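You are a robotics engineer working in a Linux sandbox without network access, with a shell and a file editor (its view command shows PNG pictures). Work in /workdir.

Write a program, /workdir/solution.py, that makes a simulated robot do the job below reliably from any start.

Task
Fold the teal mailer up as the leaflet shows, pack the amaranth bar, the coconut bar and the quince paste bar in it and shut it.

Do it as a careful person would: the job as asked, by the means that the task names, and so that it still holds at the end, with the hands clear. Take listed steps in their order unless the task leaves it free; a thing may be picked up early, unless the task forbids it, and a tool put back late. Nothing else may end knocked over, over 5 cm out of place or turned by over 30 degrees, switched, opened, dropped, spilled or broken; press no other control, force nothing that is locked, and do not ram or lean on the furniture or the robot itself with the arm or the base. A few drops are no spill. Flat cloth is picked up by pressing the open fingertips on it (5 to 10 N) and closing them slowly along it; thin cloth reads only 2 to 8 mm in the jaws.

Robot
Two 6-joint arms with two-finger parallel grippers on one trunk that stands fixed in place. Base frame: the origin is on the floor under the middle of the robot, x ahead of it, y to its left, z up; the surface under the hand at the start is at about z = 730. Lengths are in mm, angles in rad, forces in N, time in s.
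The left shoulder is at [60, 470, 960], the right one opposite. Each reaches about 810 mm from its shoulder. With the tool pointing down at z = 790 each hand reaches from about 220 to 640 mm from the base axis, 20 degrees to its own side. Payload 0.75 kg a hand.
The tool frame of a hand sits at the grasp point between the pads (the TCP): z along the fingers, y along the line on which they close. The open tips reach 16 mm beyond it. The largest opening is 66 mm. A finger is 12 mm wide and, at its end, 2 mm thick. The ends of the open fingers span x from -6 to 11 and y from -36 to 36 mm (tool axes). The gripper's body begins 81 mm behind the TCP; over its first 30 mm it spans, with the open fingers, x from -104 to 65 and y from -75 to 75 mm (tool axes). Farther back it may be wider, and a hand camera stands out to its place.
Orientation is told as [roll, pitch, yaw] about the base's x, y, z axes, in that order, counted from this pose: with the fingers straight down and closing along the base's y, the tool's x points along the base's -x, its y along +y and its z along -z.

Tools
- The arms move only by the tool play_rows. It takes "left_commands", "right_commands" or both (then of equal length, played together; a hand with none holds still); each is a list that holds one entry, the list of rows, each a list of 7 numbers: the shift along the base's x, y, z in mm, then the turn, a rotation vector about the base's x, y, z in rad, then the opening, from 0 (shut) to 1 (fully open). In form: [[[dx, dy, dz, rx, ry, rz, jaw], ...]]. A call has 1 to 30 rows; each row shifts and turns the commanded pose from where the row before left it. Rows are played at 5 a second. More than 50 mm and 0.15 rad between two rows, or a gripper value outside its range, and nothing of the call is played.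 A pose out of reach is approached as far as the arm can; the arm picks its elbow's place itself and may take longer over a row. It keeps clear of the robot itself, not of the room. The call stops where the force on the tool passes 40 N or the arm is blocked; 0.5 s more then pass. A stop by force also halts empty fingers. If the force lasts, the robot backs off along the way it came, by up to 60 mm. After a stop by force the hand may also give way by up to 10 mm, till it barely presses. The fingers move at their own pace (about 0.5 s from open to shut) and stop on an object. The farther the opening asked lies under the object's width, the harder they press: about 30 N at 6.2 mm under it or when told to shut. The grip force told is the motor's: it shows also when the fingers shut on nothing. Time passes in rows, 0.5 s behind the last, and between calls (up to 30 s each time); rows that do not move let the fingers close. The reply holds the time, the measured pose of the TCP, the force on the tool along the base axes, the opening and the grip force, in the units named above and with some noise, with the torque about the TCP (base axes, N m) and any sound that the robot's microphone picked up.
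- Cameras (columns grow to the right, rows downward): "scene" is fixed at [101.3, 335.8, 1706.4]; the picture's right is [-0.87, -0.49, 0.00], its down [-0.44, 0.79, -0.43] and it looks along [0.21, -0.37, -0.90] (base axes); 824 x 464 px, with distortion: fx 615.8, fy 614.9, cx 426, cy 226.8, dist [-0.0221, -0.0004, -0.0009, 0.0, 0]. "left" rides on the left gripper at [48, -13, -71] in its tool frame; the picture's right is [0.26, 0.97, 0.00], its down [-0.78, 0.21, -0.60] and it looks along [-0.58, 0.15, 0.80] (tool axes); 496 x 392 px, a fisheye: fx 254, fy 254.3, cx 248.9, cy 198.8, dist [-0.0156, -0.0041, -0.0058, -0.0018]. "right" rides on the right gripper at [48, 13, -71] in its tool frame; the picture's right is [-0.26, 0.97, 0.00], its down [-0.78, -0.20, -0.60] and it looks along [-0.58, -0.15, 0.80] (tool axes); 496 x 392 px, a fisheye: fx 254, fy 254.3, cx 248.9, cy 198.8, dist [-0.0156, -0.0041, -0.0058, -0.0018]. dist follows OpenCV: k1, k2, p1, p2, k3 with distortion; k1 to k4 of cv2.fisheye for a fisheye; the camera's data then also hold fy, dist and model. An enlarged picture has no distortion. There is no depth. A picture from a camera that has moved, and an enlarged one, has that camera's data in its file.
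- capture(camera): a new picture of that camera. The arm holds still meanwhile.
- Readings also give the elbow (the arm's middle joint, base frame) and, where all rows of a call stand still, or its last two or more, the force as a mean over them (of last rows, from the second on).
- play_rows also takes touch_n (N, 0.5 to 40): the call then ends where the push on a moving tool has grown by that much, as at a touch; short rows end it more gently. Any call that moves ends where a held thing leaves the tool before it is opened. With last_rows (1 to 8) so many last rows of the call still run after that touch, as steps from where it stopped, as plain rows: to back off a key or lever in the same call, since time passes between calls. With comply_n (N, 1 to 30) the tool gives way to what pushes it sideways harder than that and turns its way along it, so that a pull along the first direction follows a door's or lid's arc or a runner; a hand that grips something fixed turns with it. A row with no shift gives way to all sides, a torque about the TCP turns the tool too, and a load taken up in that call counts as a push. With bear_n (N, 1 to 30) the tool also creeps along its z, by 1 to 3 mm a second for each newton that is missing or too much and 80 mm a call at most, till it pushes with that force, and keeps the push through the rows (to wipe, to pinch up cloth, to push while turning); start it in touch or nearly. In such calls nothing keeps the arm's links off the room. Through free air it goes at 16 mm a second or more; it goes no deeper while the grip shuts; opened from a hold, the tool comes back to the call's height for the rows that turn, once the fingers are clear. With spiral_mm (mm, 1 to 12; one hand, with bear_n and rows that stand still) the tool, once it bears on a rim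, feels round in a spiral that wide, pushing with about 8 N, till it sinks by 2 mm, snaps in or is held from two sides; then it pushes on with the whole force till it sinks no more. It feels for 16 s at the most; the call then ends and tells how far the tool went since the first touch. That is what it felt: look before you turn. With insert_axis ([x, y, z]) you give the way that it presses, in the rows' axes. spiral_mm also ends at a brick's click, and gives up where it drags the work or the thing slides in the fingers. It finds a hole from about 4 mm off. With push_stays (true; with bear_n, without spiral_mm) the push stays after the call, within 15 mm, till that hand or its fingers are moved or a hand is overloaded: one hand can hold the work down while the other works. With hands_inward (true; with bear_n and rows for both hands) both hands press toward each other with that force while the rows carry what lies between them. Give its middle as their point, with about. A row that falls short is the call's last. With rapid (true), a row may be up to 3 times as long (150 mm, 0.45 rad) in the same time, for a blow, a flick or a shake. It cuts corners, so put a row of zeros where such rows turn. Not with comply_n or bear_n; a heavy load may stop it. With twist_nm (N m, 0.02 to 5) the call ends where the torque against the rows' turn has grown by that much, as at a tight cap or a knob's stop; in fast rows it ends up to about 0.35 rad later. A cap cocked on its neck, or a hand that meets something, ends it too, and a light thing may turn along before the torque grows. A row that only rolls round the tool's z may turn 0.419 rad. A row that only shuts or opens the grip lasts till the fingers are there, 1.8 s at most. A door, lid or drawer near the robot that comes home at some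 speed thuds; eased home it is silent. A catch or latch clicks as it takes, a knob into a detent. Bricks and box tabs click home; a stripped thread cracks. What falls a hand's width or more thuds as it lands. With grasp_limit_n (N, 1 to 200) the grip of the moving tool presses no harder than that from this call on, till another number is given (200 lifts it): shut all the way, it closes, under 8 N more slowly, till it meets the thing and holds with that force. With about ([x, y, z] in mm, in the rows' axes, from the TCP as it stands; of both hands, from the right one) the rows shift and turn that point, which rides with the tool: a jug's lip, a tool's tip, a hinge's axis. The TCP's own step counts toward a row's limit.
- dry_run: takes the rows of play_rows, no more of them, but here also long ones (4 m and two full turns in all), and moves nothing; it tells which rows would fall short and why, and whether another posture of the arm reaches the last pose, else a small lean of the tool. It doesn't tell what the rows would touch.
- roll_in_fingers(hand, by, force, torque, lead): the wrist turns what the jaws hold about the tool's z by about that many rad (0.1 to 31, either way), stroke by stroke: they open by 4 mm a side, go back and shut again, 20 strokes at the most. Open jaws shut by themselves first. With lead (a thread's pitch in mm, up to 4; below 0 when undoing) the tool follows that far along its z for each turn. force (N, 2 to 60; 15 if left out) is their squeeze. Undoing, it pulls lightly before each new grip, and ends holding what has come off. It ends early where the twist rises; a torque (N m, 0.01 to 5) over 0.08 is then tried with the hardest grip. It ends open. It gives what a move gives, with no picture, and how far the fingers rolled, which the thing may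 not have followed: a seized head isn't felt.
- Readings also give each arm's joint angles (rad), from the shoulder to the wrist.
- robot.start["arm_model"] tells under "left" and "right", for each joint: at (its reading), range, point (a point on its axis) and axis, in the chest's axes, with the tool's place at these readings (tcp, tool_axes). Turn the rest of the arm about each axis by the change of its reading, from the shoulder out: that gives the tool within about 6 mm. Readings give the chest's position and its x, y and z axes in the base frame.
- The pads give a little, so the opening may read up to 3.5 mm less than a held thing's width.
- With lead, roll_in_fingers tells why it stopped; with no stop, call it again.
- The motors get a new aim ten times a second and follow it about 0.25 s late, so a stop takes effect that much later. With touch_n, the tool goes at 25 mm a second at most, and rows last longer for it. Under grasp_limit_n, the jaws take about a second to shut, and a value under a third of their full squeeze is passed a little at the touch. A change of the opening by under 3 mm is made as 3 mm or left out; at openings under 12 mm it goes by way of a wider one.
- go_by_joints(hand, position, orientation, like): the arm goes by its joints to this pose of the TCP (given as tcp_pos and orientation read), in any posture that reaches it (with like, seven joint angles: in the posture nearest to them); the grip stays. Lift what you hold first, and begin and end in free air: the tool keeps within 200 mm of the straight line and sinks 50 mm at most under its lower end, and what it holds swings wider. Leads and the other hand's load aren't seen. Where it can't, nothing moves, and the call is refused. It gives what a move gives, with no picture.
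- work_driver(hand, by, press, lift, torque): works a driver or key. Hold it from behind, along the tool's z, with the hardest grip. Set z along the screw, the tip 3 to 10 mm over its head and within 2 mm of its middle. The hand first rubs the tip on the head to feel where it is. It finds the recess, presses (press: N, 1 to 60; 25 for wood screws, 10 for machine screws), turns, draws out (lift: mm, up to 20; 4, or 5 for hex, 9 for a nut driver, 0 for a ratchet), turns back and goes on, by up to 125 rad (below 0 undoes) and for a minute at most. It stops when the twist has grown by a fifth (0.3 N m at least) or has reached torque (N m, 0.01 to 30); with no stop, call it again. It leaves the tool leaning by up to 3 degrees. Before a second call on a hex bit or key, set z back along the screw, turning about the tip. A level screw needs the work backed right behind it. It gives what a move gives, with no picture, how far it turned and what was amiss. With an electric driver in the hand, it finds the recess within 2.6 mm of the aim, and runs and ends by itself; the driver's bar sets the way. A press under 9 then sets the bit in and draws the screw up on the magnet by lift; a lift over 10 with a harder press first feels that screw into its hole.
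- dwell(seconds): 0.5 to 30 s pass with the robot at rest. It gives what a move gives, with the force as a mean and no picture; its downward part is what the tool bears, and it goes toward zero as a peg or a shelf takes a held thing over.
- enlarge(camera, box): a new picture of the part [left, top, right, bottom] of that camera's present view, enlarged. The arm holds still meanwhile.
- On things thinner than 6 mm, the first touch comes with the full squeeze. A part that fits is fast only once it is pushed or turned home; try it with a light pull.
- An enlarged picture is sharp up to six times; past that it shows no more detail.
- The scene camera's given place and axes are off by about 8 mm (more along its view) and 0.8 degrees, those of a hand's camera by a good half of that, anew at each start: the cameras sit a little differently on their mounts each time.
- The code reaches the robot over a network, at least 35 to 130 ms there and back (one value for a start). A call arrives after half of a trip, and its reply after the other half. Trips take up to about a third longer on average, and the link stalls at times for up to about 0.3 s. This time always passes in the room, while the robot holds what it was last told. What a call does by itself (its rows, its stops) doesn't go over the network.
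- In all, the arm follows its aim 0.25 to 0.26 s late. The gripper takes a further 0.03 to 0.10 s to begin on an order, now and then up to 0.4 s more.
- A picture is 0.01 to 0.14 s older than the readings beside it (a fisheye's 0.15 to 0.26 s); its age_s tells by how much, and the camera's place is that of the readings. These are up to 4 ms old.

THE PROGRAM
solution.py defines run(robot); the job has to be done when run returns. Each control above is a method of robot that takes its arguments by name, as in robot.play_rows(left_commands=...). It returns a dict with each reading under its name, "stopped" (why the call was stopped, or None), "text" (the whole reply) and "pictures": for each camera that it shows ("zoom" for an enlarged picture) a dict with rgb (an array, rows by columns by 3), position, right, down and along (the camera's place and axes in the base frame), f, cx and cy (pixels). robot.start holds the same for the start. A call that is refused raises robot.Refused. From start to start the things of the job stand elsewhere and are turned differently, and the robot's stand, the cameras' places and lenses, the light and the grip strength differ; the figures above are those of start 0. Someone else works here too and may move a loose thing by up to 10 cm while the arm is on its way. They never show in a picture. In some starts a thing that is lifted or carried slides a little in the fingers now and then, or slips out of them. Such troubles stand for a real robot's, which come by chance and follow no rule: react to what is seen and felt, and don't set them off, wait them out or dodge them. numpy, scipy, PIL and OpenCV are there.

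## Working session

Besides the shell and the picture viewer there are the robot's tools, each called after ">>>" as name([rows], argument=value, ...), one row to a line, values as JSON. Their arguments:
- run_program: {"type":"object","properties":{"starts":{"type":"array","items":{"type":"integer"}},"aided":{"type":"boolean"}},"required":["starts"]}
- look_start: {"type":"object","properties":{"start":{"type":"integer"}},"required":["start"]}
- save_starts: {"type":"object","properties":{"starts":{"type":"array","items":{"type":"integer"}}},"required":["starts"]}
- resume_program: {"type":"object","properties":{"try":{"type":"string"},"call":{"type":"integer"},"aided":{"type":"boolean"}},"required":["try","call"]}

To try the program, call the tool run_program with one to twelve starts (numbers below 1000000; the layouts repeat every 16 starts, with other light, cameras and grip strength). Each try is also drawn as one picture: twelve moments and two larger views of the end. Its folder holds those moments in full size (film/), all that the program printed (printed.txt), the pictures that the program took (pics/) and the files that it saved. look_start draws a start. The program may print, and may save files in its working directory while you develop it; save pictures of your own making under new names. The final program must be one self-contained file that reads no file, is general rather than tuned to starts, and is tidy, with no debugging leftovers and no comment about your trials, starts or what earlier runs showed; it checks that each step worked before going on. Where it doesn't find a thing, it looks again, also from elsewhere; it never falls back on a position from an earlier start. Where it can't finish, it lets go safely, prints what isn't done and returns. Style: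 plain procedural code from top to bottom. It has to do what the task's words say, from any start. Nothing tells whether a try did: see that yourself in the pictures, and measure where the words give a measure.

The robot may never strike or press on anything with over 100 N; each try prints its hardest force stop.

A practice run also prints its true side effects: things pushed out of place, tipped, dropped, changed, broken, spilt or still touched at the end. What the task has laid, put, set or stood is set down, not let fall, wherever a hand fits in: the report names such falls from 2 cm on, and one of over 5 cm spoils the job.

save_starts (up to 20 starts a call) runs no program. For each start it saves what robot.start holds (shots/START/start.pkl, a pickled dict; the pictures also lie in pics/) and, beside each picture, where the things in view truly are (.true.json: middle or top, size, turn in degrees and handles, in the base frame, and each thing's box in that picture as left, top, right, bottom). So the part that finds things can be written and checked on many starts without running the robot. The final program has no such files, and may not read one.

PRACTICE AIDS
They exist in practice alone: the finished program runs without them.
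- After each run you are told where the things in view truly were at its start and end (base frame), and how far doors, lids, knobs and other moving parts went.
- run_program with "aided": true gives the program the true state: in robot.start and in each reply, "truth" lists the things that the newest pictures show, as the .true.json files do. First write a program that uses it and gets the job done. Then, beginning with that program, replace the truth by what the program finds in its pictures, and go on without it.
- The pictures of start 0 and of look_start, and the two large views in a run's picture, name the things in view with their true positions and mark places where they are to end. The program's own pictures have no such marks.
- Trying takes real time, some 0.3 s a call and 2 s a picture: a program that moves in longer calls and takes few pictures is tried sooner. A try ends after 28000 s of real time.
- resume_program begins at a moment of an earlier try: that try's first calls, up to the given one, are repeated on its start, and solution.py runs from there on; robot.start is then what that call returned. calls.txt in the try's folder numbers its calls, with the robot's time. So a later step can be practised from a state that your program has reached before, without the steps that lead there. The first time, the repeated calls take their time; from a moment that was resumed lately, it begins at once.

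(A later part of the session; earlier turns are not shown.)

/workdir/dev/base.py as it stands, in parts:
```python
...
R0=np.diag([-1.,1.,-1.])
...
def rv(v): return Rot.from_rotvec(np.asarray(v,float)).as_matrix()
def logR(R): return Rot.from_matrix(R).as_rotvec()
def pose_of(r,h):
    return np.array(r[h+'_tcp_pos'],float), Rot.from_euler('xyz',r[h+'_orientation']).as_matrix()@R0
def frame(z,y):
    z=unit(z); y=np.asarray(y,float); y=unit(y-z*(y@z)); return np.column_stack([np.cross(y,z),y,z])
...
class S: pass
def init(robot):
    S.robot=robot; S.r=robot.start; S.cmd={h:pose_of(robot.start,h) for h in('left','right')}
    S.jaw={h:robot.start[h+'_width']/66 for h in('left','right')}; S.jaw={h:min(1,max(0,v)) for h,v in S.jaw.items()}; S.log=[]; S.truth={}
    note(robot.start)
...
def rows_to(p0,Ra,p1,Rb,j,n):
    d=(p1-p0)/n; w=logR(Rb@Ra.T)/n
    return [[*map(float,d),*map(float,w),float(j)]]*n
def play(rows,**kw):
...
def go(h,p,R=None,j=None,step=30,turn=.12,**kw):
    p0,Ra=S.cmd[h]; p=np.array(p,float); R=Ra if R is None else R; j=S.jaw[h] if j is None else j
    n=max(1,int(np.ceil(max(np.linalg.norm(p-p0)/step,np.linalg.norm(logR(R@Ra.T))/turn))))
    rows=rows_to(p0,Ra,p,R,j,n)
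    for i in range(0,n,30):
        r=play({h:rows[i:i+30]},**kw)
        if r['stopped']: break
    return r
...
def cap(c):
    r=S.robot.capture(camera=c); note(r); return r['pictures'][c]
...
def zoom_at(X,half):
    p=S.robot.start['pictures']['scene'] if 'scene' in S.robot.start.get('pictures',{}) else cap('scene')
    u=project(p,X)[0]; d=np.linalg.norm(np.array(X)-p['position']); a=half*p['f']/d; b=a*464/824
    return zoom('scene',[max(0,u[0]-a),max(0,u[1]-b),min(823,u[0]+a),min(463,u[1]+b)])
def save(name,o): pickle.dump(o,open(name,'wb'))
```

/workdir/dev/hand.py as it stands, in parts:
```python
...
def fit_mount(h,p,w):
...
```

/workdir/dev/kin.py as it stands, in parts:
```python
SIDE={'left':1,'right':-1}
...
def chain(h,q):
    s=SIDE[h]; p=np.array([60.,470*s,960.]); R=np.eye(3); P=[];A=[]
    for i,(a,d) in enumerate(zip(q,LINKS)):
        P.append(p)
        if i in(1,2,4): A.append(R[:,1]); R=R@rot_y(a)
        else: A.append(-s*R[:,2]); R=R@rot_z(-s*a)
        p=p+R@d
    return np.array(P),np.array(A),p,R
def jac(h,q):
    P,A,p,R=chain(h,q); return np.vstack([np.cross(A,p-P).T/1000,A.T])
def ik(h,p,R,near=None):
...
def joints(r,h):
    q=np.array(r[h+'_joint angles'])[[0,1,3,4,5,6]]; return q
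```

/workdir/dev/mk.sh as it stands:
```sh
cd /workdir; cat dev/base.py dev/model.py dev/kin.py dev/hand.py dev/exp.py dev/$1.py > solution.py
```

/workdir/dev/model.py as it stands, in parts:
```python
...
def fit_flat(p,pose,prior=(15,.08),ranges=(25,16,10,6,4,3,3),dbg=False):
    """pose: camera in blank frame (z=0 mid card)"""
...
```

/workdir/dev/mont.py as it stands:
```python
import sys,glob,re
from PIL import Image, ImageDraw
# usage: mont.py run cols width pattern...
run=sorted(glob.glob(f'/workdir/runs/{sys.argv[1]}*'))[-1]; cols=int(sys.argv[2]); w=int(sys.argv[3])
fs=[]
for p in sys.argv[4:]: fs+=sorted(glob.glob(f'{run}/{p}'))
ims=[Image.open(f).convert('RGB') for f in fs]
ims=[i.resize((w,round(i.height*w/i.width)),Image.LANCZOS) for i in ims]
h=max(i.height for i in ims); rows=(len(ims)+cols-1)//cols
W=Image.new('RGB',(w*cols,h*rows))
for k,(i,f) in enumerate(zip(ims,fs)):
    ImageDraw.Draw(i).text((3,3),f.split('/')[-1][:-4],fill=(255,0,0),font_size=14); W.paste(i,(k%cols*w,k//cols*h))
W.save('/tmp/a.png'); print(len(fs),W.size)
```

```bash
cd /workdir; cat > dev/mot.py <<'E'
np.set_printoptions(precision=1,suppress=True,linewidth=200)
TIP=np.array([3.5,0,17.3]); BAND=np.array([3,22,9.5,4,4,5])*1e-3; BIAS=np.array([0,0,0,0,0,0])*1e-3
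def fk(h,q): return chain(h,q)[2:]
def qread(h): return ik(h,*pose_of(S.r,h),joints(S.r,h))
def qcmd(h): return ik(h,*S.cmd[h],joints(S.r,h))
def set_blank():
    m=S.truth['teal mailer']; S.M=rv([0,0,np.radians(m['yaw'])]); S.c=np.array([*m['centre'][:2],731.])
def byj(h,p,R):
    q=ik(h,np.array(p,float),R); o=Rot.from_matrix(R@R0).as_euler('xyz')
    S.r=S.robot.go_by_joints(hand=h,position=[float(v) for v in p],orientation=[float(v) for v in o],like=[float(v) for v in np.insert(q,2,0)])
    S.cmd[h]=(np.array(p,float),R)
    if S.r['stopped']: print('STOP',S.r['stopped'])
def true_of(h,q,v=None):
    v=S.cal[h] if v is None else v; p,R=fk(h,q+v[:6]); return p+v[6:9]+R@v[9:12],R
def true_pose(h):
    p,R=true_of(h,qread(h)); return p+S.loc[h],R
def q_for(h,p,R,near):
    v=S.cal[h]; q=ik(h,p-S.loc[h]-v[6:9]-R@v[9:12],R,near)
    if q is None: raise RuntimeError('reach %s %s'%(h,p))
    return q-v[:6]
def recal(h):
    from scipy.optimize import least_squares
    sig=np.array([.02,.02,.02,.04,.04,.04,6,6,4,1.5,1.5,1.5])
    def res(v):
        o=[]
        for q,pt,Rt in S.obs[h]:
            p,R=true_of(h,q,v); o+=[*((p-pt)/1.2),*(logR(R@Rt.T)/.006)]
        return np.r_[o,v/sig]
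    S.cal[h]=least_squares(res,S.cal[h],loss='soft_l1',x_scale=sig).x
def look(h,add=True,pr=True):
    pic=cap(h); p,R=true_pose(h); tm,Rm=S.mount[h]
    (t1,R1),q=fit_flat(pic,(S.M.T@(p+R@tm-S.c),S.M.T@R@Rm)); t1=S.M@t1+S.c; Rt=S.M@R1@Rm.T; pt=t1-Rt@tm
    if add: S.obs[h].append((qread(h),pt,Rt)); recal(h)
    p2,R2=true_of(h,qread(h)); S.loc[h]=pt+Rt@TIP-p2-R2@TIP
    if pr: print('look',h[0],q[0],round(q[1],2),q[2][:3],'surprise',S.M.T@(pt+Rt@TIP-p-R@TIP),'loc',S.M.T@S.loc[h])
def tip_off(h,f=0,j=None):
    w=66*(S.jaw[h] if j is None else j); return TIP+[0,f*w/2,0]
def tipB(h,f=0):
    p,R=true_pose(h); return S.M.T@(p+R@tip_off(h,f)-S.c)
def orient(h,zB,yB,at=(0,0,30)):
    best=None
    for s in(1,-1):
        R=frame(zB,np.array(yB)*s); q=ik(h,S.c+S.M@np.array(at,float),S.M@R)
        if q is None: continue
        a=abs(q[5])
        if best is None or a<best[0]: best=(a,R,s)
    return best[1:]
def qrows(h,qs,js):
    """command rows that make the joints follow qs despite friction"""
    q0=qread(h); lag=qcmd(h)-q0; p,R=S.cmd[h]; rows=[]; ref=q0.copy()
    for q,j in zip(qs,js):
        d=q-ref; mv=np.abs(d)>.0012; lag=np.where(mv,np.sign(d)*BAND+S.bias[h],lag); ref=np.where(mv,q,ref)
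        p1,R1=fk(h,q+lag); n=int(max(np.linalg.norm(p1-p)/48,np.linalg.norm(logR(R1@R.T))/.145))+1
        rows+=rows_to(p,R,p1,R1,j,n); p,R=p1,R1
    return rows
def run_rows(rows,**kw):
    n=max(len(v) for v in rows.values())
    rows={h:v+[[0.]*6+[v[-1][6]]]*(n-len(v)) for h,v in rows.items()}
    for i in range(0,n,30):
        r=play({h:v[i:i+30] for h,v in rows.items()},**kw)
        ex=[l for l in r['text'].split('\n') if not l.startswith(('left','right','chest','clock'))]
        if ex: print('TEXT',ex)
        if r['stopped']: break
    return r
def plan(h,pts,f=0,step=15,joint=False):
    """pts: (tip in blank frame, R in blank frame or None, jaw or None)"""
    q=qread(h); p,R=true_pose(h); j=S.jaw[h]; t=p+R@tip_off(h,f); qs=[];js=[]
    for tB,RB,j1 in pts:
        RB=S.Rw[h] if RB is None else RB; S.Rw[h]=RB; R1=S.M@RB; j1=j if j1 is None else j1; t1=S.c+S.M@np.array(tB,float)
        n=int(max(np.linalg.norm(t1-t)/step,np.linalg.norm(logR(R1@R.T))/(step/250)))+1; w=logR(R1@R.T)
        if joint:
            q1=q_for(h,t1-R1@tip_off(h,f,j1),R1,None); n=max(n,int(np.abs(q1-q).max()/.12)+1)
            for a in np.arange(1,n+1)/n: qs.append(q+(q1-q)*a); js.append(j1)
            q=q1
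        else:
            for a in np.arange(1,n+1)/n:
                Ra=rv(w*a)@R; ja=j+(j1-j)*a; q=q_for(h,t+(t1-t)*a-Ra@tip_off(h,f,ja),Ra,q); qs.append(q); js.append(ja)
        t,R,j=t1,R1,j1
    return qs,js
def mv(h,t,R=None,j=None,f=0,step=15,fix=0,joint=False,**kw):
    r=run_rows({h:qrows(h,*plan(h,[(t,R,j)],f,step,joint))},**kw)
    for i in range(fix):
        if np.linalg.norm(tipB(h,f)-t)<.8: break
        r=run_rows({h:qrows(h,*plan(h,[(t,None,None)],f,step))})
    return r
def path(h,pts,f=0,step=15,**kw): return run_rows({h:qrows(h,*plan(h,pts,f,step))},**kw)
def far(h,t,R,j=None,f=0): return mv(h,t,R,j,f,step=35,joint=True)
def relB(h,d,**kw): return go(h,S.cmd[h][0]+S.M@np.array(d,float),**kw)
def sb(h,tag='',f=0):
    print(tag,h[0],'tip',tipB(h,f),'lag',((qcmd(h)-qread(h))*1e3).round().astype(int),'F',S.M.T@np.array(S.r[h+'_ft_force']),'w',S.r[h+'_width'])
SHORT={'back wall':'back','front wall':'front','lid':'lid','tuck flap':'tuck'}
for _a,_b in(('left','L'),('right','R')):
    for _c,_d in(('outer wall','outer'),('wall top','top'),('inner wall','inner'),('front ear','fear'),('back ear','bear'),('lid wing','wing')): SHORT[_a+' '+_c]=_d+_b
def angles(tag=''):
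    m=S.truth['teal mailer']
    print(tag,'|',m['centre'],m['yaw'],m['tilt'],{SHORT[k[12:]]:t['now'] for k,t in S.truth.items() if 'now' in t and k[12:] in SHORT and abs(t['now'])>.4})
def snap(q,half=130,tag=''):
    zoom_at(S.c+S.M@np.array(q,float),half); angles(tag)
def setup(robot):
    init(robot); set_blank(); H=('left','right'); S.scene=robot.start['pictures']['scene']
    S.cal={h:np.zeros(12) for h in H}; S.loc={h:np.zeros(3) for h in H}; S.obs={h:[] for h in H}; S.Rw={h:S.M.T@R0 for h in H}; S.bias={h:BIAS.copy() for h in H}; S.mount={}
    for h in H: byj(h,[330,250*SIDE[h]-60,980],R0)
    for h in H:
        s=SIDE[h]; first=True
        for d,R in(([30,70*s,150],rv([-.3*s,0,0])@R0),([10,20*s,90],rv([-.6*s,0,0])@rv([0,0,-s])@R0),([60,50*s,100],rv([-.3*s,-.3,0])@rv([0,0,.5*s])@R0)):
            far(h,S.M.T@d,S.M.T@R,.95)
            if first: S.mount[h]=fit_mount(h,cap(h),S.r[h+'_width']); first=False
            look(h,pr=False)
        print(h,S.cal[h][:6]*1e3,S.cal[h][6:]); sb(h)
        far(h,S.M.T@([330,250*s-60,950]-S.c),S.M.T@R0)
KEEP=('cmd','jaw','truth','M','c','cal','loc','obs','Rw','bias','mount','scene')
def checkpoint(name):
    save(name+'.pkl',{k:getattr(S,k) for k in KEEP}); print('CHECKPOINT',name,'after call',S.robot.n)
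class Count:
    def __init__(s,r,n=0): s.r=r; s.n=n; s.start=r.start; s.Refused=r.Refused
    def __getattr__(s,k):
        def f(**kw): s.n+=1; return getattr(s.r,k)(**kw)
        return f
def restore(robot,d):
    S.robot=robot; S.r=robot.start; S.log=[]
    for k,v in d.items(): setattr(S,k,v)
E
sed -i "s/p=S.robot.start\['pictures'\]\['scene'\] if .*/p=S.scene/" dev/base.py
sed -i 's#dev/exp.py#dev/mot.py#' dev/mk.sh
cat > dev/e2.py <<'E'
def run(robot):
    setup(Count(robot)); checkpoint('c0')
    L,Rr='left','right'
    R,s=orient(L,[.6,0,-1],[0,1,0]); far(L,[-20,0,50],R,0); mv(L,[-20,0,8],fix=1); sb(L); look(L)
    for z in(3,0,-3,-6,-9,-12): mv(L,[-20,0,z]) if z>=0 else relB(L,[0,0,-5]); sb(L,z)
    look(L,False)
    R,s=orient(Rr,[-.2,0,-1],[1,0,0],[200,0,30])
    far(Rr,[212,25,50],R,.6,s); look(Rr); mv(Rr,[211,25,6],f=s,fix=1); look(Rr); sb(Rr,'',s)
    mv(Rr,[210,25,-1],f=s,step=4); sb(Rr,'down',s); relB(Rr,[0,0,-3]); sb(Rr,'down',s); look(Rr,False); sb(Rr,'',s)
    checkpoint('c1')
    for i in range(6):
        go(Rr,S.cmd[Rr][0],j=S.jaw[Rr]-.06); sb(Rr,'in',s)
    look(Rr,False); sb(Rr,'',s); snap([150,0,0])
    for i in range(1,5):
        mv(Rr,[203-i,25,3*i],f=s); sb(Rr,'up',s); snap([150,0,0])
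    cap(Rr)
E
sh dev/mk.sh e2
```

```text
(no output)
```

>>> run_program(starts=[8], aided=true)

```text
start 8: the program ran to its end; ended at 56 s after 54 calls; force stops 0; side effects: gift box is still touched; picture: runs/007_start8/film.png
truly, at the start (base frame, mm): teal mailer middle [353.0, -95.0, 731.0], turned -106.0 degrees; amaranth bar middle [435.0, 161.0, 738.0], turned -10.0 degrees; teal mailer inside top [357.0, -96.0, 733.0], turned -106.0 degrees; coconut bar middle [302.0, 189.0, 738.0], turned 3.0 degrees; quince paste bar middle [572.0, 83.0, 738.0], turned -107.0 degrees; teal mailer back wall middle [432.0, -117.0, 731.0], turned to -0.0 degrees (shut 90.0, open 0.0); teal mailer right back ear middle [402.0, -215.0, 731.0], turned to 0.0 degrees (shut 90.0, open 0.0); teal mailer left back ear middle [458.0, -18.0, 731.0], turned to 0.0 degrees (shut 90.0, open 0.0); teal mailer lid middle [508.0, -138.0, 731.0], turned to -0.0 degrees (shut 90.0, open 0.0); teal mailer right outer wall middle [323.0, -204.0, 731.0], turned to -0.0 degrees (shut 90.0, open 0.0); teal mailer left outer wall middle [384.0, 14.0, 731.0], turned to -0.0 degrees (shut 90.0, open 0.0); teal mailer front wall middle [276.0, -74.0, 731.0], turned to 0.0 degrees (shut 90.0, open 0.0); teal mailer right lid wing middle [483.0, -229.0, 731.0], turned to 0.0 degrees (shut 90.0, open 0.0); teal mailer left lid wing middle [533.0, -48.0, 731.0], turned to 0.0 degrees (shut 90.0, open 0.0); teal mailer right wall top middle [314.0, -236.0, 731.0], turned to -0.0 degrees (shut 90.0, open 0.0); teal mailer left wall top middle [393.0, 45.0, 731.0], turned to -0.0 degrees (shut 90.0, open 0.0)
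truly, at the end (base frame, mm): teal mailer middle [365.0, -116.0, 731.0], turned -105.0 degrees; amaranth bar middle [435.0, 161.0, 738.0], turned -10.0 degrees; teal mailer inside top [369.0, -117.0, 733.0], turned -105.0 degrees; coconut bar middle [302.0, 189.0, 738.0], turned 3.0 degrees; quince paste bar middle [572.0, 83.0, 738.0], turned -107.0 degrees; teal mailer right inner wall middle [320.0, -288.0, 732.0], turned to 0.0 degrees (shut 90.0, open 0.0); teal mailer right wall top middle [328.0, -257.0, 732.0], turned to 0.0 degrees (shut 90.0, open 0.0); teal mailer front wall middle [287.0, -96.0, 732.0], turned to 0.0 degrees (shut 90.0, open 0.0); teal mailer left outer wall middle [394.0, -7.0, 732.0], turned to 0.1 degrees (shut 90.0, open 0.0); teal mailer right outer wall middle [337.0, -225.0, 731.0], turned to -0.0 degrees (shut 90.0, open 0.0); teal mailer back wall middle [444.0, -137.0, 732.0], turned to 0.0 degrees (shut 90.0, open 0.0); teal mailer left front ear middle [314.0, 3.0, 732.0], turned to 0.0 degrees (shut 90.0, open 0.0); teal mailer right back ear middle [416.0, -236.0, 732.0], turned to 0.0 degrees (shut 90.0, open 0.0); teal mailer left back ear middle [468.0, -37.0, 732.0], turned to 0.0 degrees (shut 90.0, open 0.0); teal mailer left wall top middle [402.0, 25.0, 732.0], turned to 0.0 degrees (shut 90.0, open 0.0); folded t-shirt middle [385.0, -444.0, 761.0], turned -89.0 degrees
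truly, parts that move: teal mailer back wall turns from 90 (shut) to 0 (open) degrees: -0 at the start, -0 to -0 on the way, 0 at the end; teal mailer right back ear turns from 90 (shut) to 0 (open) degrees: 0 at the start, 0 to 0 on the way, 0 at the end; teal mailer left back ear turns from 90 (shut) to 0 (open) degrees: 0 at the start, 0 to 0 on the way, 0 at the end; teal mailer lid turns from 90 (shut) to 0 (open) degrees: -0 at the start, -0 to -0 on the way, 0 at the end; teal mailer right outer wall turns from 90 (shut) to 0 (open) degrees: -0 at the start, -0 to -0 on the way, -0 at the end; teal mailer left outer wall turns from 90 (shut) to 0 (open) degrees: -0 at the start, -0 to 0.1 on the way, 0.1 at the end; teal mailer front wall turns from 90 (shut) to 0 (open) degrees: 0 at the start, 0 to 0 on the way, 0 at the end; teal mailer right lid wing turns from 90 (shut) to 0 (open) degrees: 0 at the start, 0 to 0 on the way, 0 at the end
2 -35  19   1 -12  -6] F [6.1 7.6 2.5] w 0.0
look l 50 0.11 [2.6 6.5 3.3] surprise [-6.2 -3.2  1.2] loc [-4.6 -2.   1. ]
3 l tip [-19.9   1.8   3.8] lag [ 6 19 -2 -6 -8  2] F [-9.5 -9.  16.7] w 0.0
0 l tip [-19.2   2.6   3.6] lag [  5  24  18  -7  -7 -10] F [-3.5 -0.5 21.6] w 0.0
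-3 l tip [-18.5   3.    3.6] lag [  5  35  10 -10  -6  -6] F [-4.4 -0.9 25.2] w 0.0
-6 l tip [-18.1   3.8   3.8] lag [ 5 47  3 -9 -5 -9] F [-8.7 -7.7 25.6] w 0.0
-9 l tip [-17.    4.5   3.8] lag [  5  58  -4 -13  -2  -5] F [-10.6  -9.   26.6] w 0.0
-12 l tip [-15.5   5.8   3.4] lag [  4  63   1 -11  -8 -10] F [-12.7 -12.8  30.5] w 0.0
look l 51 0.1 [2.6 6.4 3.2] surprise [-10.5  -9.7   1. ] loc [-15.2 -11.7   1.9]
look r 52 0.12 [8.9 2.9 1.4] surprise [-11.7 -14.6   2.4] loc [ -9.9 -10.    1.2]
look r 38 0.12 [1.5 2.7 1.3] surprise [-7.  -0.8 -3.5] loc [-14.5  -5.   -2.2]
 r tip [207.4  21.1  -1.7] lag [  0 -34   5   1  -3   3] F [-1.9  3.  -2.1] w 40.0
down r tip [209.   21.8  -1.7] lag [-10 -24   8   1  -7  -7] F [-3.8  0.3  3.7] w 39.4
down r tip [208.6  23.   -2. ] lag [-10 -14   6   6  -6 -22] F [-3.8 -1.9  7.4] w 39.4
look r 39 0.15 [1.5 2.6 1.3] surprise [ 1.  -0.8  0.6] loc [-13.4  -5.8  -1.6]
 r tip [209.6  22.2  -1.4] lag [-10 -14   6   6  -6 -22] F [-3.8 -1.9  7.4] w 39.4
CHECKPOINT c1 after call 37
in r tip [209.2  24.   -1.2] lag [ -1 -13   2  -9   0  11] F [-0.9  0.7  0.5] w 35.4
in r tip [207.5  24.   -0.8] lag [  0 -13   2 -10  -1  11] F [-0.6  0.3  0.6] w 31.5
in r tip [206.2  24.3  -0.4] lag [  2 -13   2 -10  -1  14] F [ 0.1 -0.3  0.3] w 27.5
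in r tip [205.5  24.4  -0.4] lag [  6 -14   0 -11  -1  17] F [ 3.2 -0.1  0.3] w 24.0
in r tip [205.2  24.4  -0.4] lag [  8 -15   1   3  -5   5] F [3.5 0.2 0.9] w 20.6
in r tip [204.7  24.2  -0.1] lag [ 11 -14  -2   3  -4  10] F [5.8 1.7 1.6] w 16.7
look r 53 0.15 [0.8 0.9 0.7] surprise [ 0.1 -0.6 -0.3] loc [-13.4  -6.3  -1.9]
 r tip [204.8  23.6  -0.4] lag [ 11 -14  -2   3  -4  10] F [5.8 1.7 1.6] w 16.7
 | [365.0, -116.0, 731.0] -105.0 0 {}
up r tip [205.2  22.6   0.1] lag [  6 -30 -13   4   3  -2] F [ 4.3 -0.8 -2.6] w 16.0
 | [365.0, -116.0, 731.0] -105.0 0 {}
up r tip [202.4  22.4   1.6] lag [  0 -37  -9   0   5  -4] F [ 0.2 -0.3 -4.1] w 15.5
 | [365.0, -116.0, 731.0] -105.0 0 {}
up r tip [202.5  22.7   5.7] lag [  1 -32 -12   1   5   0] F [-0.2  0.2 -3.7] w 15.5
 | [365.0, -116.0, 731.0] -105.0 0 {}
up r tip [201.4  22.8   8.7] lag [  2 -32 -10   8   3  -8] F [ 0.8 -0.6 -3.8] w 15.5
 | [365.0, -116.0, 731.0] -105.0 0 {}
```

```bash
cd /workdir; head -9 runs/007*/printed.txt; ls runs/007*/pics/*.png | xargs -n1 basename | tr '\n' ' '; python3 dev/mont.py 007 4 412 'pics/0[0-2]*_left.png' 'pics/0[3-6]*_right.png' 
```

```text
mount left [-2.7 -3.2 -3.5] [-0.2 -0.1  0.4] 0.13
left [  4.9  -0.6   7.5  10.9 -17.6   8.8] [ 1.4  2.8  1.3 -0.5  0.3 -0.4]
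 l tip [-66.2  39.7  87.2] lag [  3 -39 -11  -5   0   8] F [-1.1 -2.1 -1. ] w 63.1
mount right [ 4.5  2.8 -8.7] [-0.   0.1  0.2] 0.08
right [  7.5   1.9   8.3 -50.8 -14.3 -31.5] [-5.1  6.9  0.9 -0.5  0.2 -0.3]
 r tip [35.9 68.  87.4] lag [  1 -43 -13  -5  -1  10] F [-0.7 -0.7 -2.3] w 63.1
CHECKPOINT c0 after call 18
 l tip [-19.8  -1.9   2.8] lag [  2 -35  19   1 -12  -6] F [6.1 7.6 2.5] w 0.0
look l 50 0.11 [2.6 6.5 3.3] surprise [-6.2 -3.2  1.2] loc [-4.6 -2.   1. ]
000_left.png 000_right.png 000_scene.png 005_left.png 006_left.png 008_left.png 011_left.png 014_right.png 015_right.png 018_right.png 020_right.png 027_left.png 035_left.png 037_right.png 040_right.png 044_right.png 052_right.png 053_zoom.png 055_zoom.png 057_zoom.png 059_zoom.png 062_zoom.png 063_right.png 11 (1648, 978)
```

View /tmp/a.png

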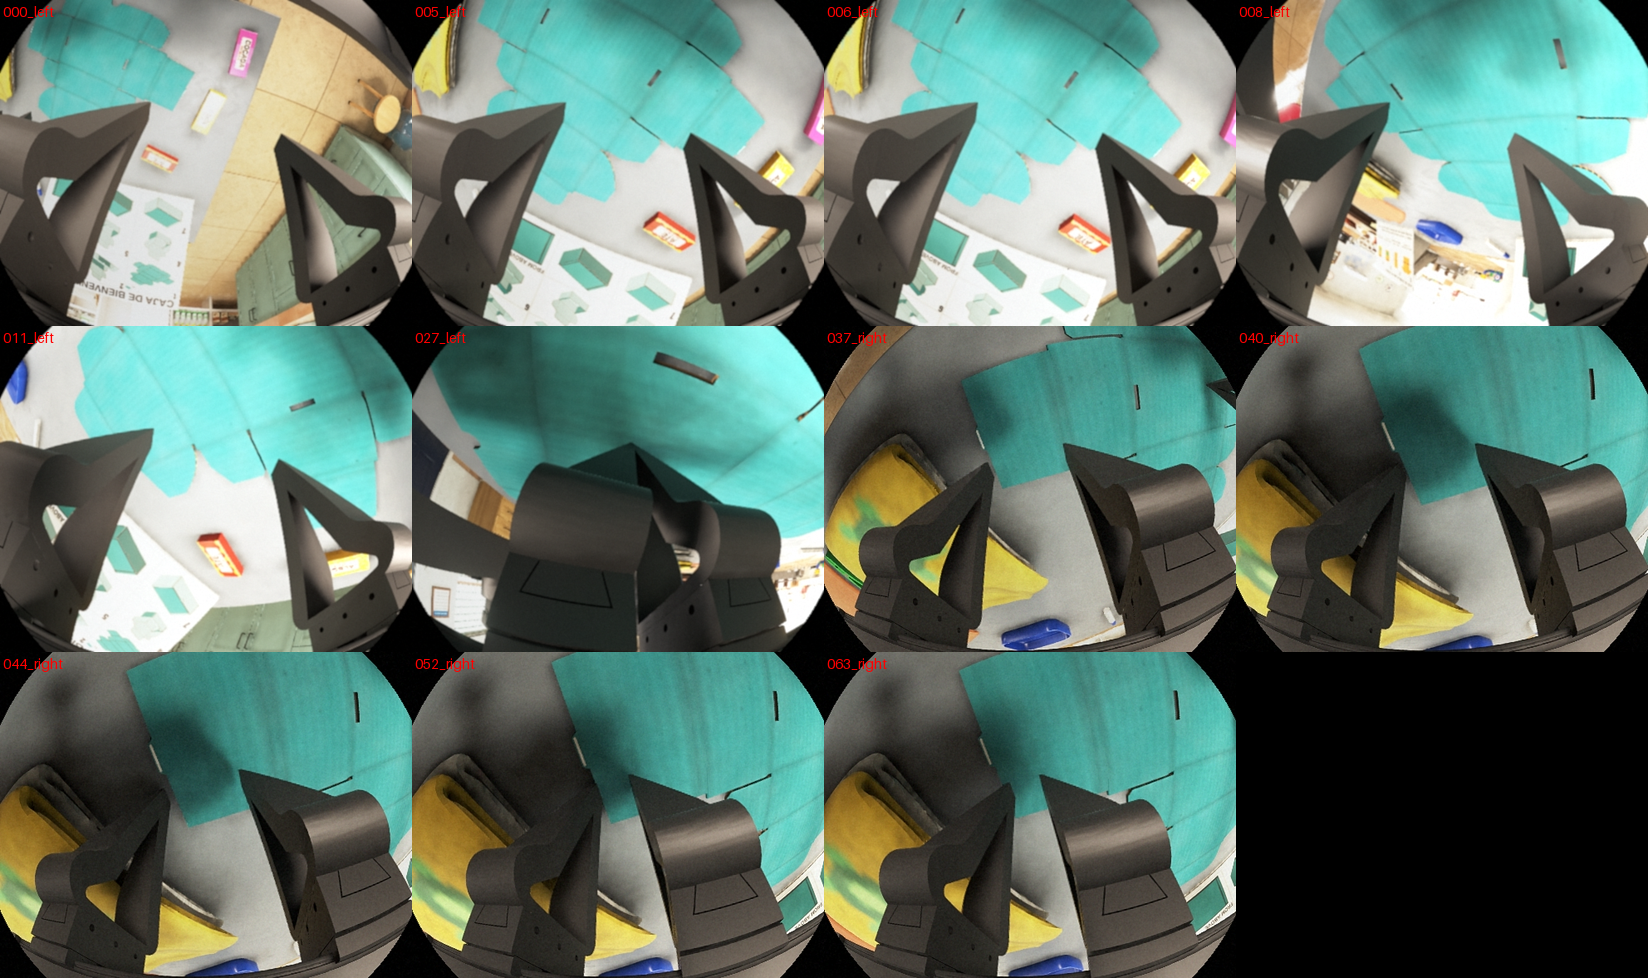

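```bash
cd /workdir; python3 - <<'E'
s=open('dev/mot.py').read()
s=s.replace("""    for q,j in zip(qs,js):
        d=q-ref; mv=np.abs(d)>.0012; lag=np.where(mv,np.sign(d)*BAND+S.bias[h],lag); ref=np.where(mv,q,ref)
""","""    S.sg[h]=np.zeros(6)
    for q,j in zip(qs,js):
        d=q-ref; mv=np.abs(d)>.0012; lag=np.where(mv,np.sign(d)*BAND+S.bias[h],lag); ref=np.where(mv,q,ref); S.sg[h]=np.where(mv,np.where(np.sign(d)==np.sign(S.sg[h]),S.sg[h]+d,d),S.sg[h])
""")
s=s.replace("def far(h,t,R,j=None,f=0): return mv(h,t,R,j,f,step=35,joint=True)","""def learn(h):
    lag=qcmd(h)-qread(h); sg=S.sg[h]; b=S.bias[h]; est=lag-np.sign(sg)*BAND
    S.bias[h]=np.where(np.abs(sg)>.015,b+.8*(est-b),np.clip(b,lag-BAND*1.2,lag+BAND*1.2))
def far(h,t,R,j=None,f=0): r=mv(h,t,R,j,f,step=35,joint=True); learn(h); return r
def free(h,t,R=None,j=None,f=0,fix=2,step=15):
    for i in range(fix+1):
        mv(h,t,R,j,f,step); learn(h)
        if np.linalg.norm(tipB(h,f)-t)<.9: break
KP=np.array([240,265,227,60,80,20.])
def press(h,FB,f=0,n=2):
    q=qread(h); J=jac(h,q); R=fk(h,q)[1]; F=S.M@np.array(FB,float); tau=J.T@np.r_[F,np.cross(R@tip_off(h,f)/1000,F)]
    p1,R1=fk(h,q+S.bias[h]+tau/KP+BAND*np.tanh(tau/KP/BAND*3))
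    return run_rows({h:rows_to(*S.cmd[h],p1,R1,S.jaw[h],n)})""")
s=s.replace("S.mount={}\n","S.mount={}; S.sg={}\n").replace("'scene')\ndef checkpoint","'scene','sg')\ndef checkpoint")
s=s.replace("BIAS=np.array([0,0,0,0,0,0])","BIAS=np.array([0,-15,0,0,0,0])")
open('dev/mot.py','w').write(s)
E
cat > dev/e2.py <<'E'
def run(robot):
    setup(Count(robot)); checkpoint('c0')
    L,Rr='left','right'
    R,s=orient(L,[.6,0,-1],[0,1,0]); far(L,[-20,0,50],R,0); sb(L); free(L,[-20,0,10]); sb(L); print(S.bias[L]*1e3)
    mv(L,[-20,0,0],step=4); sb(L); press(L,[0,0,-6]); sb(L); press(L,[0,0,-12]); sb(L)
    R,s=orient(Rr,[-.2,0,-1],[1,0,0],[200,0,30])
    far(Rr,[212,25,50],R,.6,s); look(Rr); checkpoint('c1')
    for tilt,jc,d in((.2,.3,(-8,12)),(.05,.3,(-8,12)),(.5,.3,(-8,12)),(.2,.4,(-15,8)),(.2,.3,(-2,12)),(.8,.3,(-8,12))):
        R,s=orient(Rr,[-tilt,0,-1],[1,0,0],[200,0,30])
        free(Rr,[211,25,20],R,.6,s); free(Rr,[211,25,7],f=s); look(Rr); 
        mv(Rr,[210,25,-2],f=s,step=4); press(Rr,[0,0,-2],s); sb(Rr,'down',s)
        go(Rr,S.cmd[Rr][0],j=.6-jc); sb(Rr,'in',s)
        t=tipB(Rr,s); mv(Rr,t+[d[0],0,d[1]],f=s,step=8); sb(Rr,'up',s); snap([150,0,0],tag=str((tilt,jc,d)))
        mv(Rr,[225,25,20],f=s)
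E
sh dev/mk.sh e2
```

```text
(no output)
```

>>> run_program(starts=[8], aided=true)

```text
start 8: the program ran to its end; ended at 109 s after 100 calls; force stops 0; side effects: gift box is still touched; picture: runs/008_start8/film.png
truly, at the start (base frame, mm): teal mailer middle [353.0, -95.0, 731.0], turned -106.0 degrees; amaranth bar middle [435.0, 161.0, 738.0], turned -10.0 degrees; teal mailer inside top [357.0, -96.0, 733.0], turned -106.0 degrees; coconut bar middle [302.0, 189.0, 738.0], turned 3.0 degrees; quince paste bar middle [572.0, 83.0, 738.0], turned -107.0 degrees; teal mailer back wall middle [432.0, -117.0, 731.0], turned to -0.0 degrees (shut 90.0, open 0.0); teal mailer right back ear middle [402.0, -215.0, 731.0], turned to 0.0 degrees (shut 90.0, open 0.0); teal mailer left back ear middle [458.0, -18.0, 731.0], turned to 0.0 degrees (shut 90.0, open 0.0); teal mailer lid middle [508.0, -138.0, 731.0], turned to -0.0 degrees (shut 90.0, open 0.0); teal mailer right outer wall middle [323.0, -204.0, 731.0], turned to -0.0 degrees (shut 90.0, open 0.0); teal mailer left outer wall middle [384.0, 14.0, 731.0], turned to -0.0 degrees (shut 90.0, open 0.0); teal mailer front wall middle [276.0, -74.0, 731.0], turned to 0.0 degrees (shut 90.0, open 0.0); teal mailer right lid wing middle [483.0, -229.0, 731.0], turned to 0.0 degrees (shut 90.0, open 0.0); teal mailer left lid wing middle [533.0, -48.0, 731.0], turned to 0.0 degrees (shut 90.0, open 0.0); teal mailer right wall top middle [314.0, -236.0, 731.0], turned to -0.0 degrees (shut 90.0, open 0.0); teal mailer left wall top middle [393.0, 45.0, 731.0], turned to -0.0 degrees (shut 90.0, open 0.0)
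truly, at the end (base frame, mm): teal mailer middle [361.0, -83.0, 731.0], turned -103.0 degrees; amaranth bar middle [435.0, 161.0, 738.0], turned -10.0 degrees; teal mailer inside top [364.0, -84.0, 733.0], turned -103.0 degrees; coconut bar middle [302.0, 189.0, 738.0], turned 3.0 degrees; quince paste bar middle [572.0, 83.0, 738.0], turned -107.0 degrees; teal mailer right inner wall middle [321.0, -257.0, 732.0], turned to 0.8 degrees (shut 90.0, open 0.0); teal mailer back wall middle [440.0, -101.0, 732.0], turned to 0.0 degrees (shut 90.0, open 0.0); teal mailer front wall middle [282.0, -66.0, 732.0], turned to 0.0 degrees (shut 90.0, open 0.0); teal mailer left outer wall middle [386.0, 27.0, 732.0], turned to 0.1 degrees (shut 90.0, open 0.0); teal mailer right wall top middle [328.0, -226.0, 732.0], turned to 0.6 degrees (shut 90.0, open 0.0); teal mailer left back ear middle [461.0, -1.0, 732.0], turned to 0.1 degrees (shut 90.0, open 0.0); teal mailer left front ear middle [306.0, 34.0, 732.0], turned to 0.0 degrees (shut 90.0, open 0.0); teal mailer right outer wall middle [336.0, -194.0, 731.0], turned to -0.0 degrees (shut 90.0, open 0.0); teal mailer left wall top middle [393.0, 59.0, 732.0], turned to 0.0 degrees (shut 90.0, open 0.0); folded t-shirt middle [386.0, -437.0, 761.0], turned -89.0 degrees; folded t-shirt middle [378.0, -446.0, 740.0], turned -91.0 degrees
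truly, parts that move: teal mailer back wall turns from 90 (shut) to 0 (open) degrees: -0 at the start, -0 to -0 on the way, 0 at the end; teal mailer right back ear turns from 90 (shut) to 0 (open) degrees: 0 at the start, 0 to 0.1 on the way, 0.1 at the end; teal mailer left back ear turns from 90 (shut) to 0 (open) degrees: 0 at the start, 0 to 0.1 on the way, 0.1 at the end; teal mailer lid turns from 90 (shut) to 0 (open) degrees: -0 at the start, -0 to -0 on the way, 0 at the end; teal mailer right outer wall turns from 90 (shut) to 0 (open) degrees: -0 at the start, -0 to 0.9 on the way, -0 at the end; teal mailer left outer wall turns from 90 (shut) to 0 (open) degrees: -0 at the start, -0 to 0.2 on the way, 0.1 at the end; teal mailer front wall turns from 90 (shut) to 0 (open) degrees: 0 at the start, 0 to 0.1 on the way, 0 at the end; teal mailer right lid wing turns from 90 (shut) to 0 (open) degrees: 0 at the start, 0 to 0 on the way, 0 at the end
8  0.3  1.4]
CHECKPOINT c1 after call 27
look r 40 0.15 [1.5 2.6 1.1] surprise [ 0.9  0.4 -4. ] loc [ 0.2  0.2 -1.7]
down r tip [208.5  25.9  -2.8] lag [ -1 -14   0  -3   3   6] F [-2.   1.7  0.5] w 40.0
in r tip [202.5  26.2  -1.5] lag [  8 -14  -3   4  -2   7] F [3.5 0.3 0.3] w 20.6
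up r tip [191.3  29.4  14. ] lag [  4 -37  -7  -2   4   9] F [-0.1  0.9 -2.9] w 20.1
(0.2, 0.3, (-8, 12)) | [355.0, -93.0, 731.0] -105.0 0 {}
look r 32 0.09 [2.3 3.5 1.7] surprise [ 2.9 -3.3  3.7] loc [ 2.6 -2.4  1.5]
down r tip [207.9  25.8  -0.1] lag [  5 -11   1  -4  -3   8] F [ 1.   1.5 10.5] w 39.4
in r tip [200.8  25.7   0.9] lag [11 -6 -8 -3  1  6] F [ 5.9  1.8 12.2] w 28.1
up r tip [200.9  26.3   9.9] lag [ 18 -48 -20  15  -3   2] F [11.5 -0.  -2.8] w 21.1
(0.05, 0.3, (-8, 12)) | [356.0, -90.0, 731.0] -105.0 0 {'topR': 4.5, 'innerR': 4.7}
look r 75 0.23 [0.5 1.2 0.8] surprise [ 3.4 -2.  -2.6] loc [ 4.4 -4.2 -0.7]
down r tip [209.   25.6  -1.9] lag [  1 -15   2  16  -3  -3] F [-1.6 -0.2  0.9] w 39.1
in r tip [203.2  27.6   1.8] lag [  8 -16   1  23   4  -8] F [ 5.8  0.5 -0.1] w 20.9
up r tip [199.   30.4  14.7] lag [ 13 -37 -19   6  15   5] F [10.2 -1.1 -1.9] w 21.2
(0.5, 0.3, (-8, 12)) | [358.0, -87.0, 731.0] -104.0 0 {'topR': 8.1, 'innerR': 8.4}
look r 40 0.14 [1.8 2.9 1.3] surprise [ 5.7 -4.6 -2.7] loc [ 9.4 -8.  -3.1]
down r tip [210.1  25.9  -2.9] lag [  3 -14   1 -19   4  23] F [-1.5  1.  -0.5] w 40.0
in r tip [203.   25.9  -1.7] lag [ 14 -15  -4  -7  -2  24] F [6.6 0.6 0.7] w 13.9
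up r tip [187.9  28.9   8.6] lag [ 10 -40  -6  -5  -3  13] F [ 0.6 -0.6 -4.3] w 12.9
(0.2, 0.4, (-15, 8)) | [360.0, -85.0, 731.0] -103.0 0 {'topR': 0.5, 'innerR': 0.7}
look r 41 0.12 [1.7 2.6 1.1] surprise [ 3.  -1.9  0.1] loc [11.6 -9.4 -2.6]
down r tip [209.3  25.2  -2.9] lag [  1 -13   5  -5   1   4] F [-1.7  1.   0.7] w 40.0
in r tip [204.1  25.1  -1.9] lag [  9 -12  -3   3   1   4] F [4.9 0.3 0.9] w 20.7
up r tip [201.9  26.2  11.8] lag [  6 -39  -2  -1   2   4] F [-0.6  1.6 -3.7] w 19.9
(0.2, 0.3, (-2, 12)) | [361.0, -83.0, 731.0] -103.0 0 {'topR': 0.6, 'innerR': 0.8}
look r 108 0.2 [0.3 0.6 0.6] surprise [-0.9 -2.5  2. ] loc [  8.4 -12.2  -0.2]
down r tip [205.6  29.8   7.2] lag [ -2 -14   6  -3 -14   3] F [-2.  -3.5 14.1] w 38.1
in r tip [201.7  30.5  11.7] lag [  1 -12   6   7   1  -3] F [-1.2  0.7  0.2] w 20.1
up r tip [195.7  34.7  25.8] lag [  8 -35  -8   1  -3   6] F [ 0.7  0.4 -2.1] w 20.1
(0.8, 0.3, (-8, 12)) | [361.0, -83.0, 731.0] -103.0 0 {'topR': 0.6, 'innerR': 0.8}
```

```bash
cd /workdir; head -n 32 runs/008*/printed.txt | tail -n 26
```

```text
CHECKPOINT c0 after call 18
 l tip [-24.8  -0.9  41.9] lag [  0  -4 -20  12  -1 -11] F [-4.1 -6.3  0.6] w 0.0
 l tip [-21.   -1.5   8.5] lag [  2 -48  -5   4   3   0] F [ 4.9  7.4 -3.1] w 0.0
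[ -1.6 -27.3  -7.1   4.1  -1.7  -4.8]
 l tip [-18.1   2.1   3.1] lag [  2  -3 -14   5   0  -5] F [-5.4 -5.9  5.2] w 0.0
 l tip [-18.1   2.2   2.9] lag [-1  6 13 -9  3  3] F [5.  4.3 8.9] w 0.0
 l tip [-18.3   2.2   2.7] lag [  0  26  10 -26  17   8] F [ 8.5  8.9 14.6] w 0.0
look r 73 0.11 [1.  2.1 0.9] surprise [-1.6  1.3  2.6] loc [-0.8  0.3  1.4]
CHECKPOINT c1 after call 27
look r 40 0.15 [1.5 2.6 1.1] surprise [ 0.9  0.4 -4. ] loc [ 0.2  0.2 -1.7]
down r tip [208.5  25.9  -2.8] lag [ -1 -14   0  -3   3   6] F [-2.   1.7  0.5] w 40.0
in r tip [202.5  26.2  -1.5] lag [  8 -14  -3   4  -2   7] F [3.5 0.3 0.3] w 20.6
up r tip [191.3  29.4  14. ] lag [  4 -37  -7  -2   4   9] F [-0.1  0.9 -2.9] w 20.1
(0.2, 0.3, (-8, 12)) | [355.0, -93.0, 731.0] -105.0 0 {}
look r 32 0.09 [2.3 3.5 1.7] surprise [ 2.9 -3.3  3.7] loc [ 2.6 -2.4  1.5]
down r tip [207.9  25.8  -0.1] lag [  5 -11   1  -4  -3   8] F [ 1.   1.5 10.5] w 39.4
in r tip [200.8  25.7   0.9] lag [11 -6 -8 -3  1  6] F [ 5.9  1.8 12.2] w 28.1
up r tip [200.9  26.3   9.9] lag [ 18 -48 -20  15  -3   2] F [11.5 -0.  -2.8] w 21.1
(0.05, 0.3, (-8, 12)) | [356.0, -90.0, 731.0] -105.0 0 {'topR': 4.5, 'innerR': 4.7}
look r 75 0.23 [0.5 1.2 0.8] surprise [ 3.4 -2.  -2.6] loc [ 4.4 -4.2 -0.7]
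down r tip [209.   25.6  -1.9] lag [  1 -15   2  16  -3  -3] F [-1.6 -0.2  0.9] w 39.1
in r tip [203.2  27.6   1.8] lag [  8 -16   1  23   4  -8] F [ 5.8  0.5 -0.1] w 20.9
up r tip [199.   30.4  14.7] lag [ 13 -37 -19   6  15   5] F [10.2 -1.1 -1.9] w 21.2
(0.5, 0.3, (-8, 12)) | [358.0, -87.0, 731.0] -104.0 0 {'topR': 8.1, 'innerR': 8.4}
look r 40 0.14 [1.8 2.9 1.3] surprise [ 5.7 -4.6 -2.7] loc [ 9.4 -8.  -3.1]
down r tip [210.1  25.9  -2.9] lag [  3 -14   1 -19   4  23] F [-1.5  1.  -0.5] w 40.0
```

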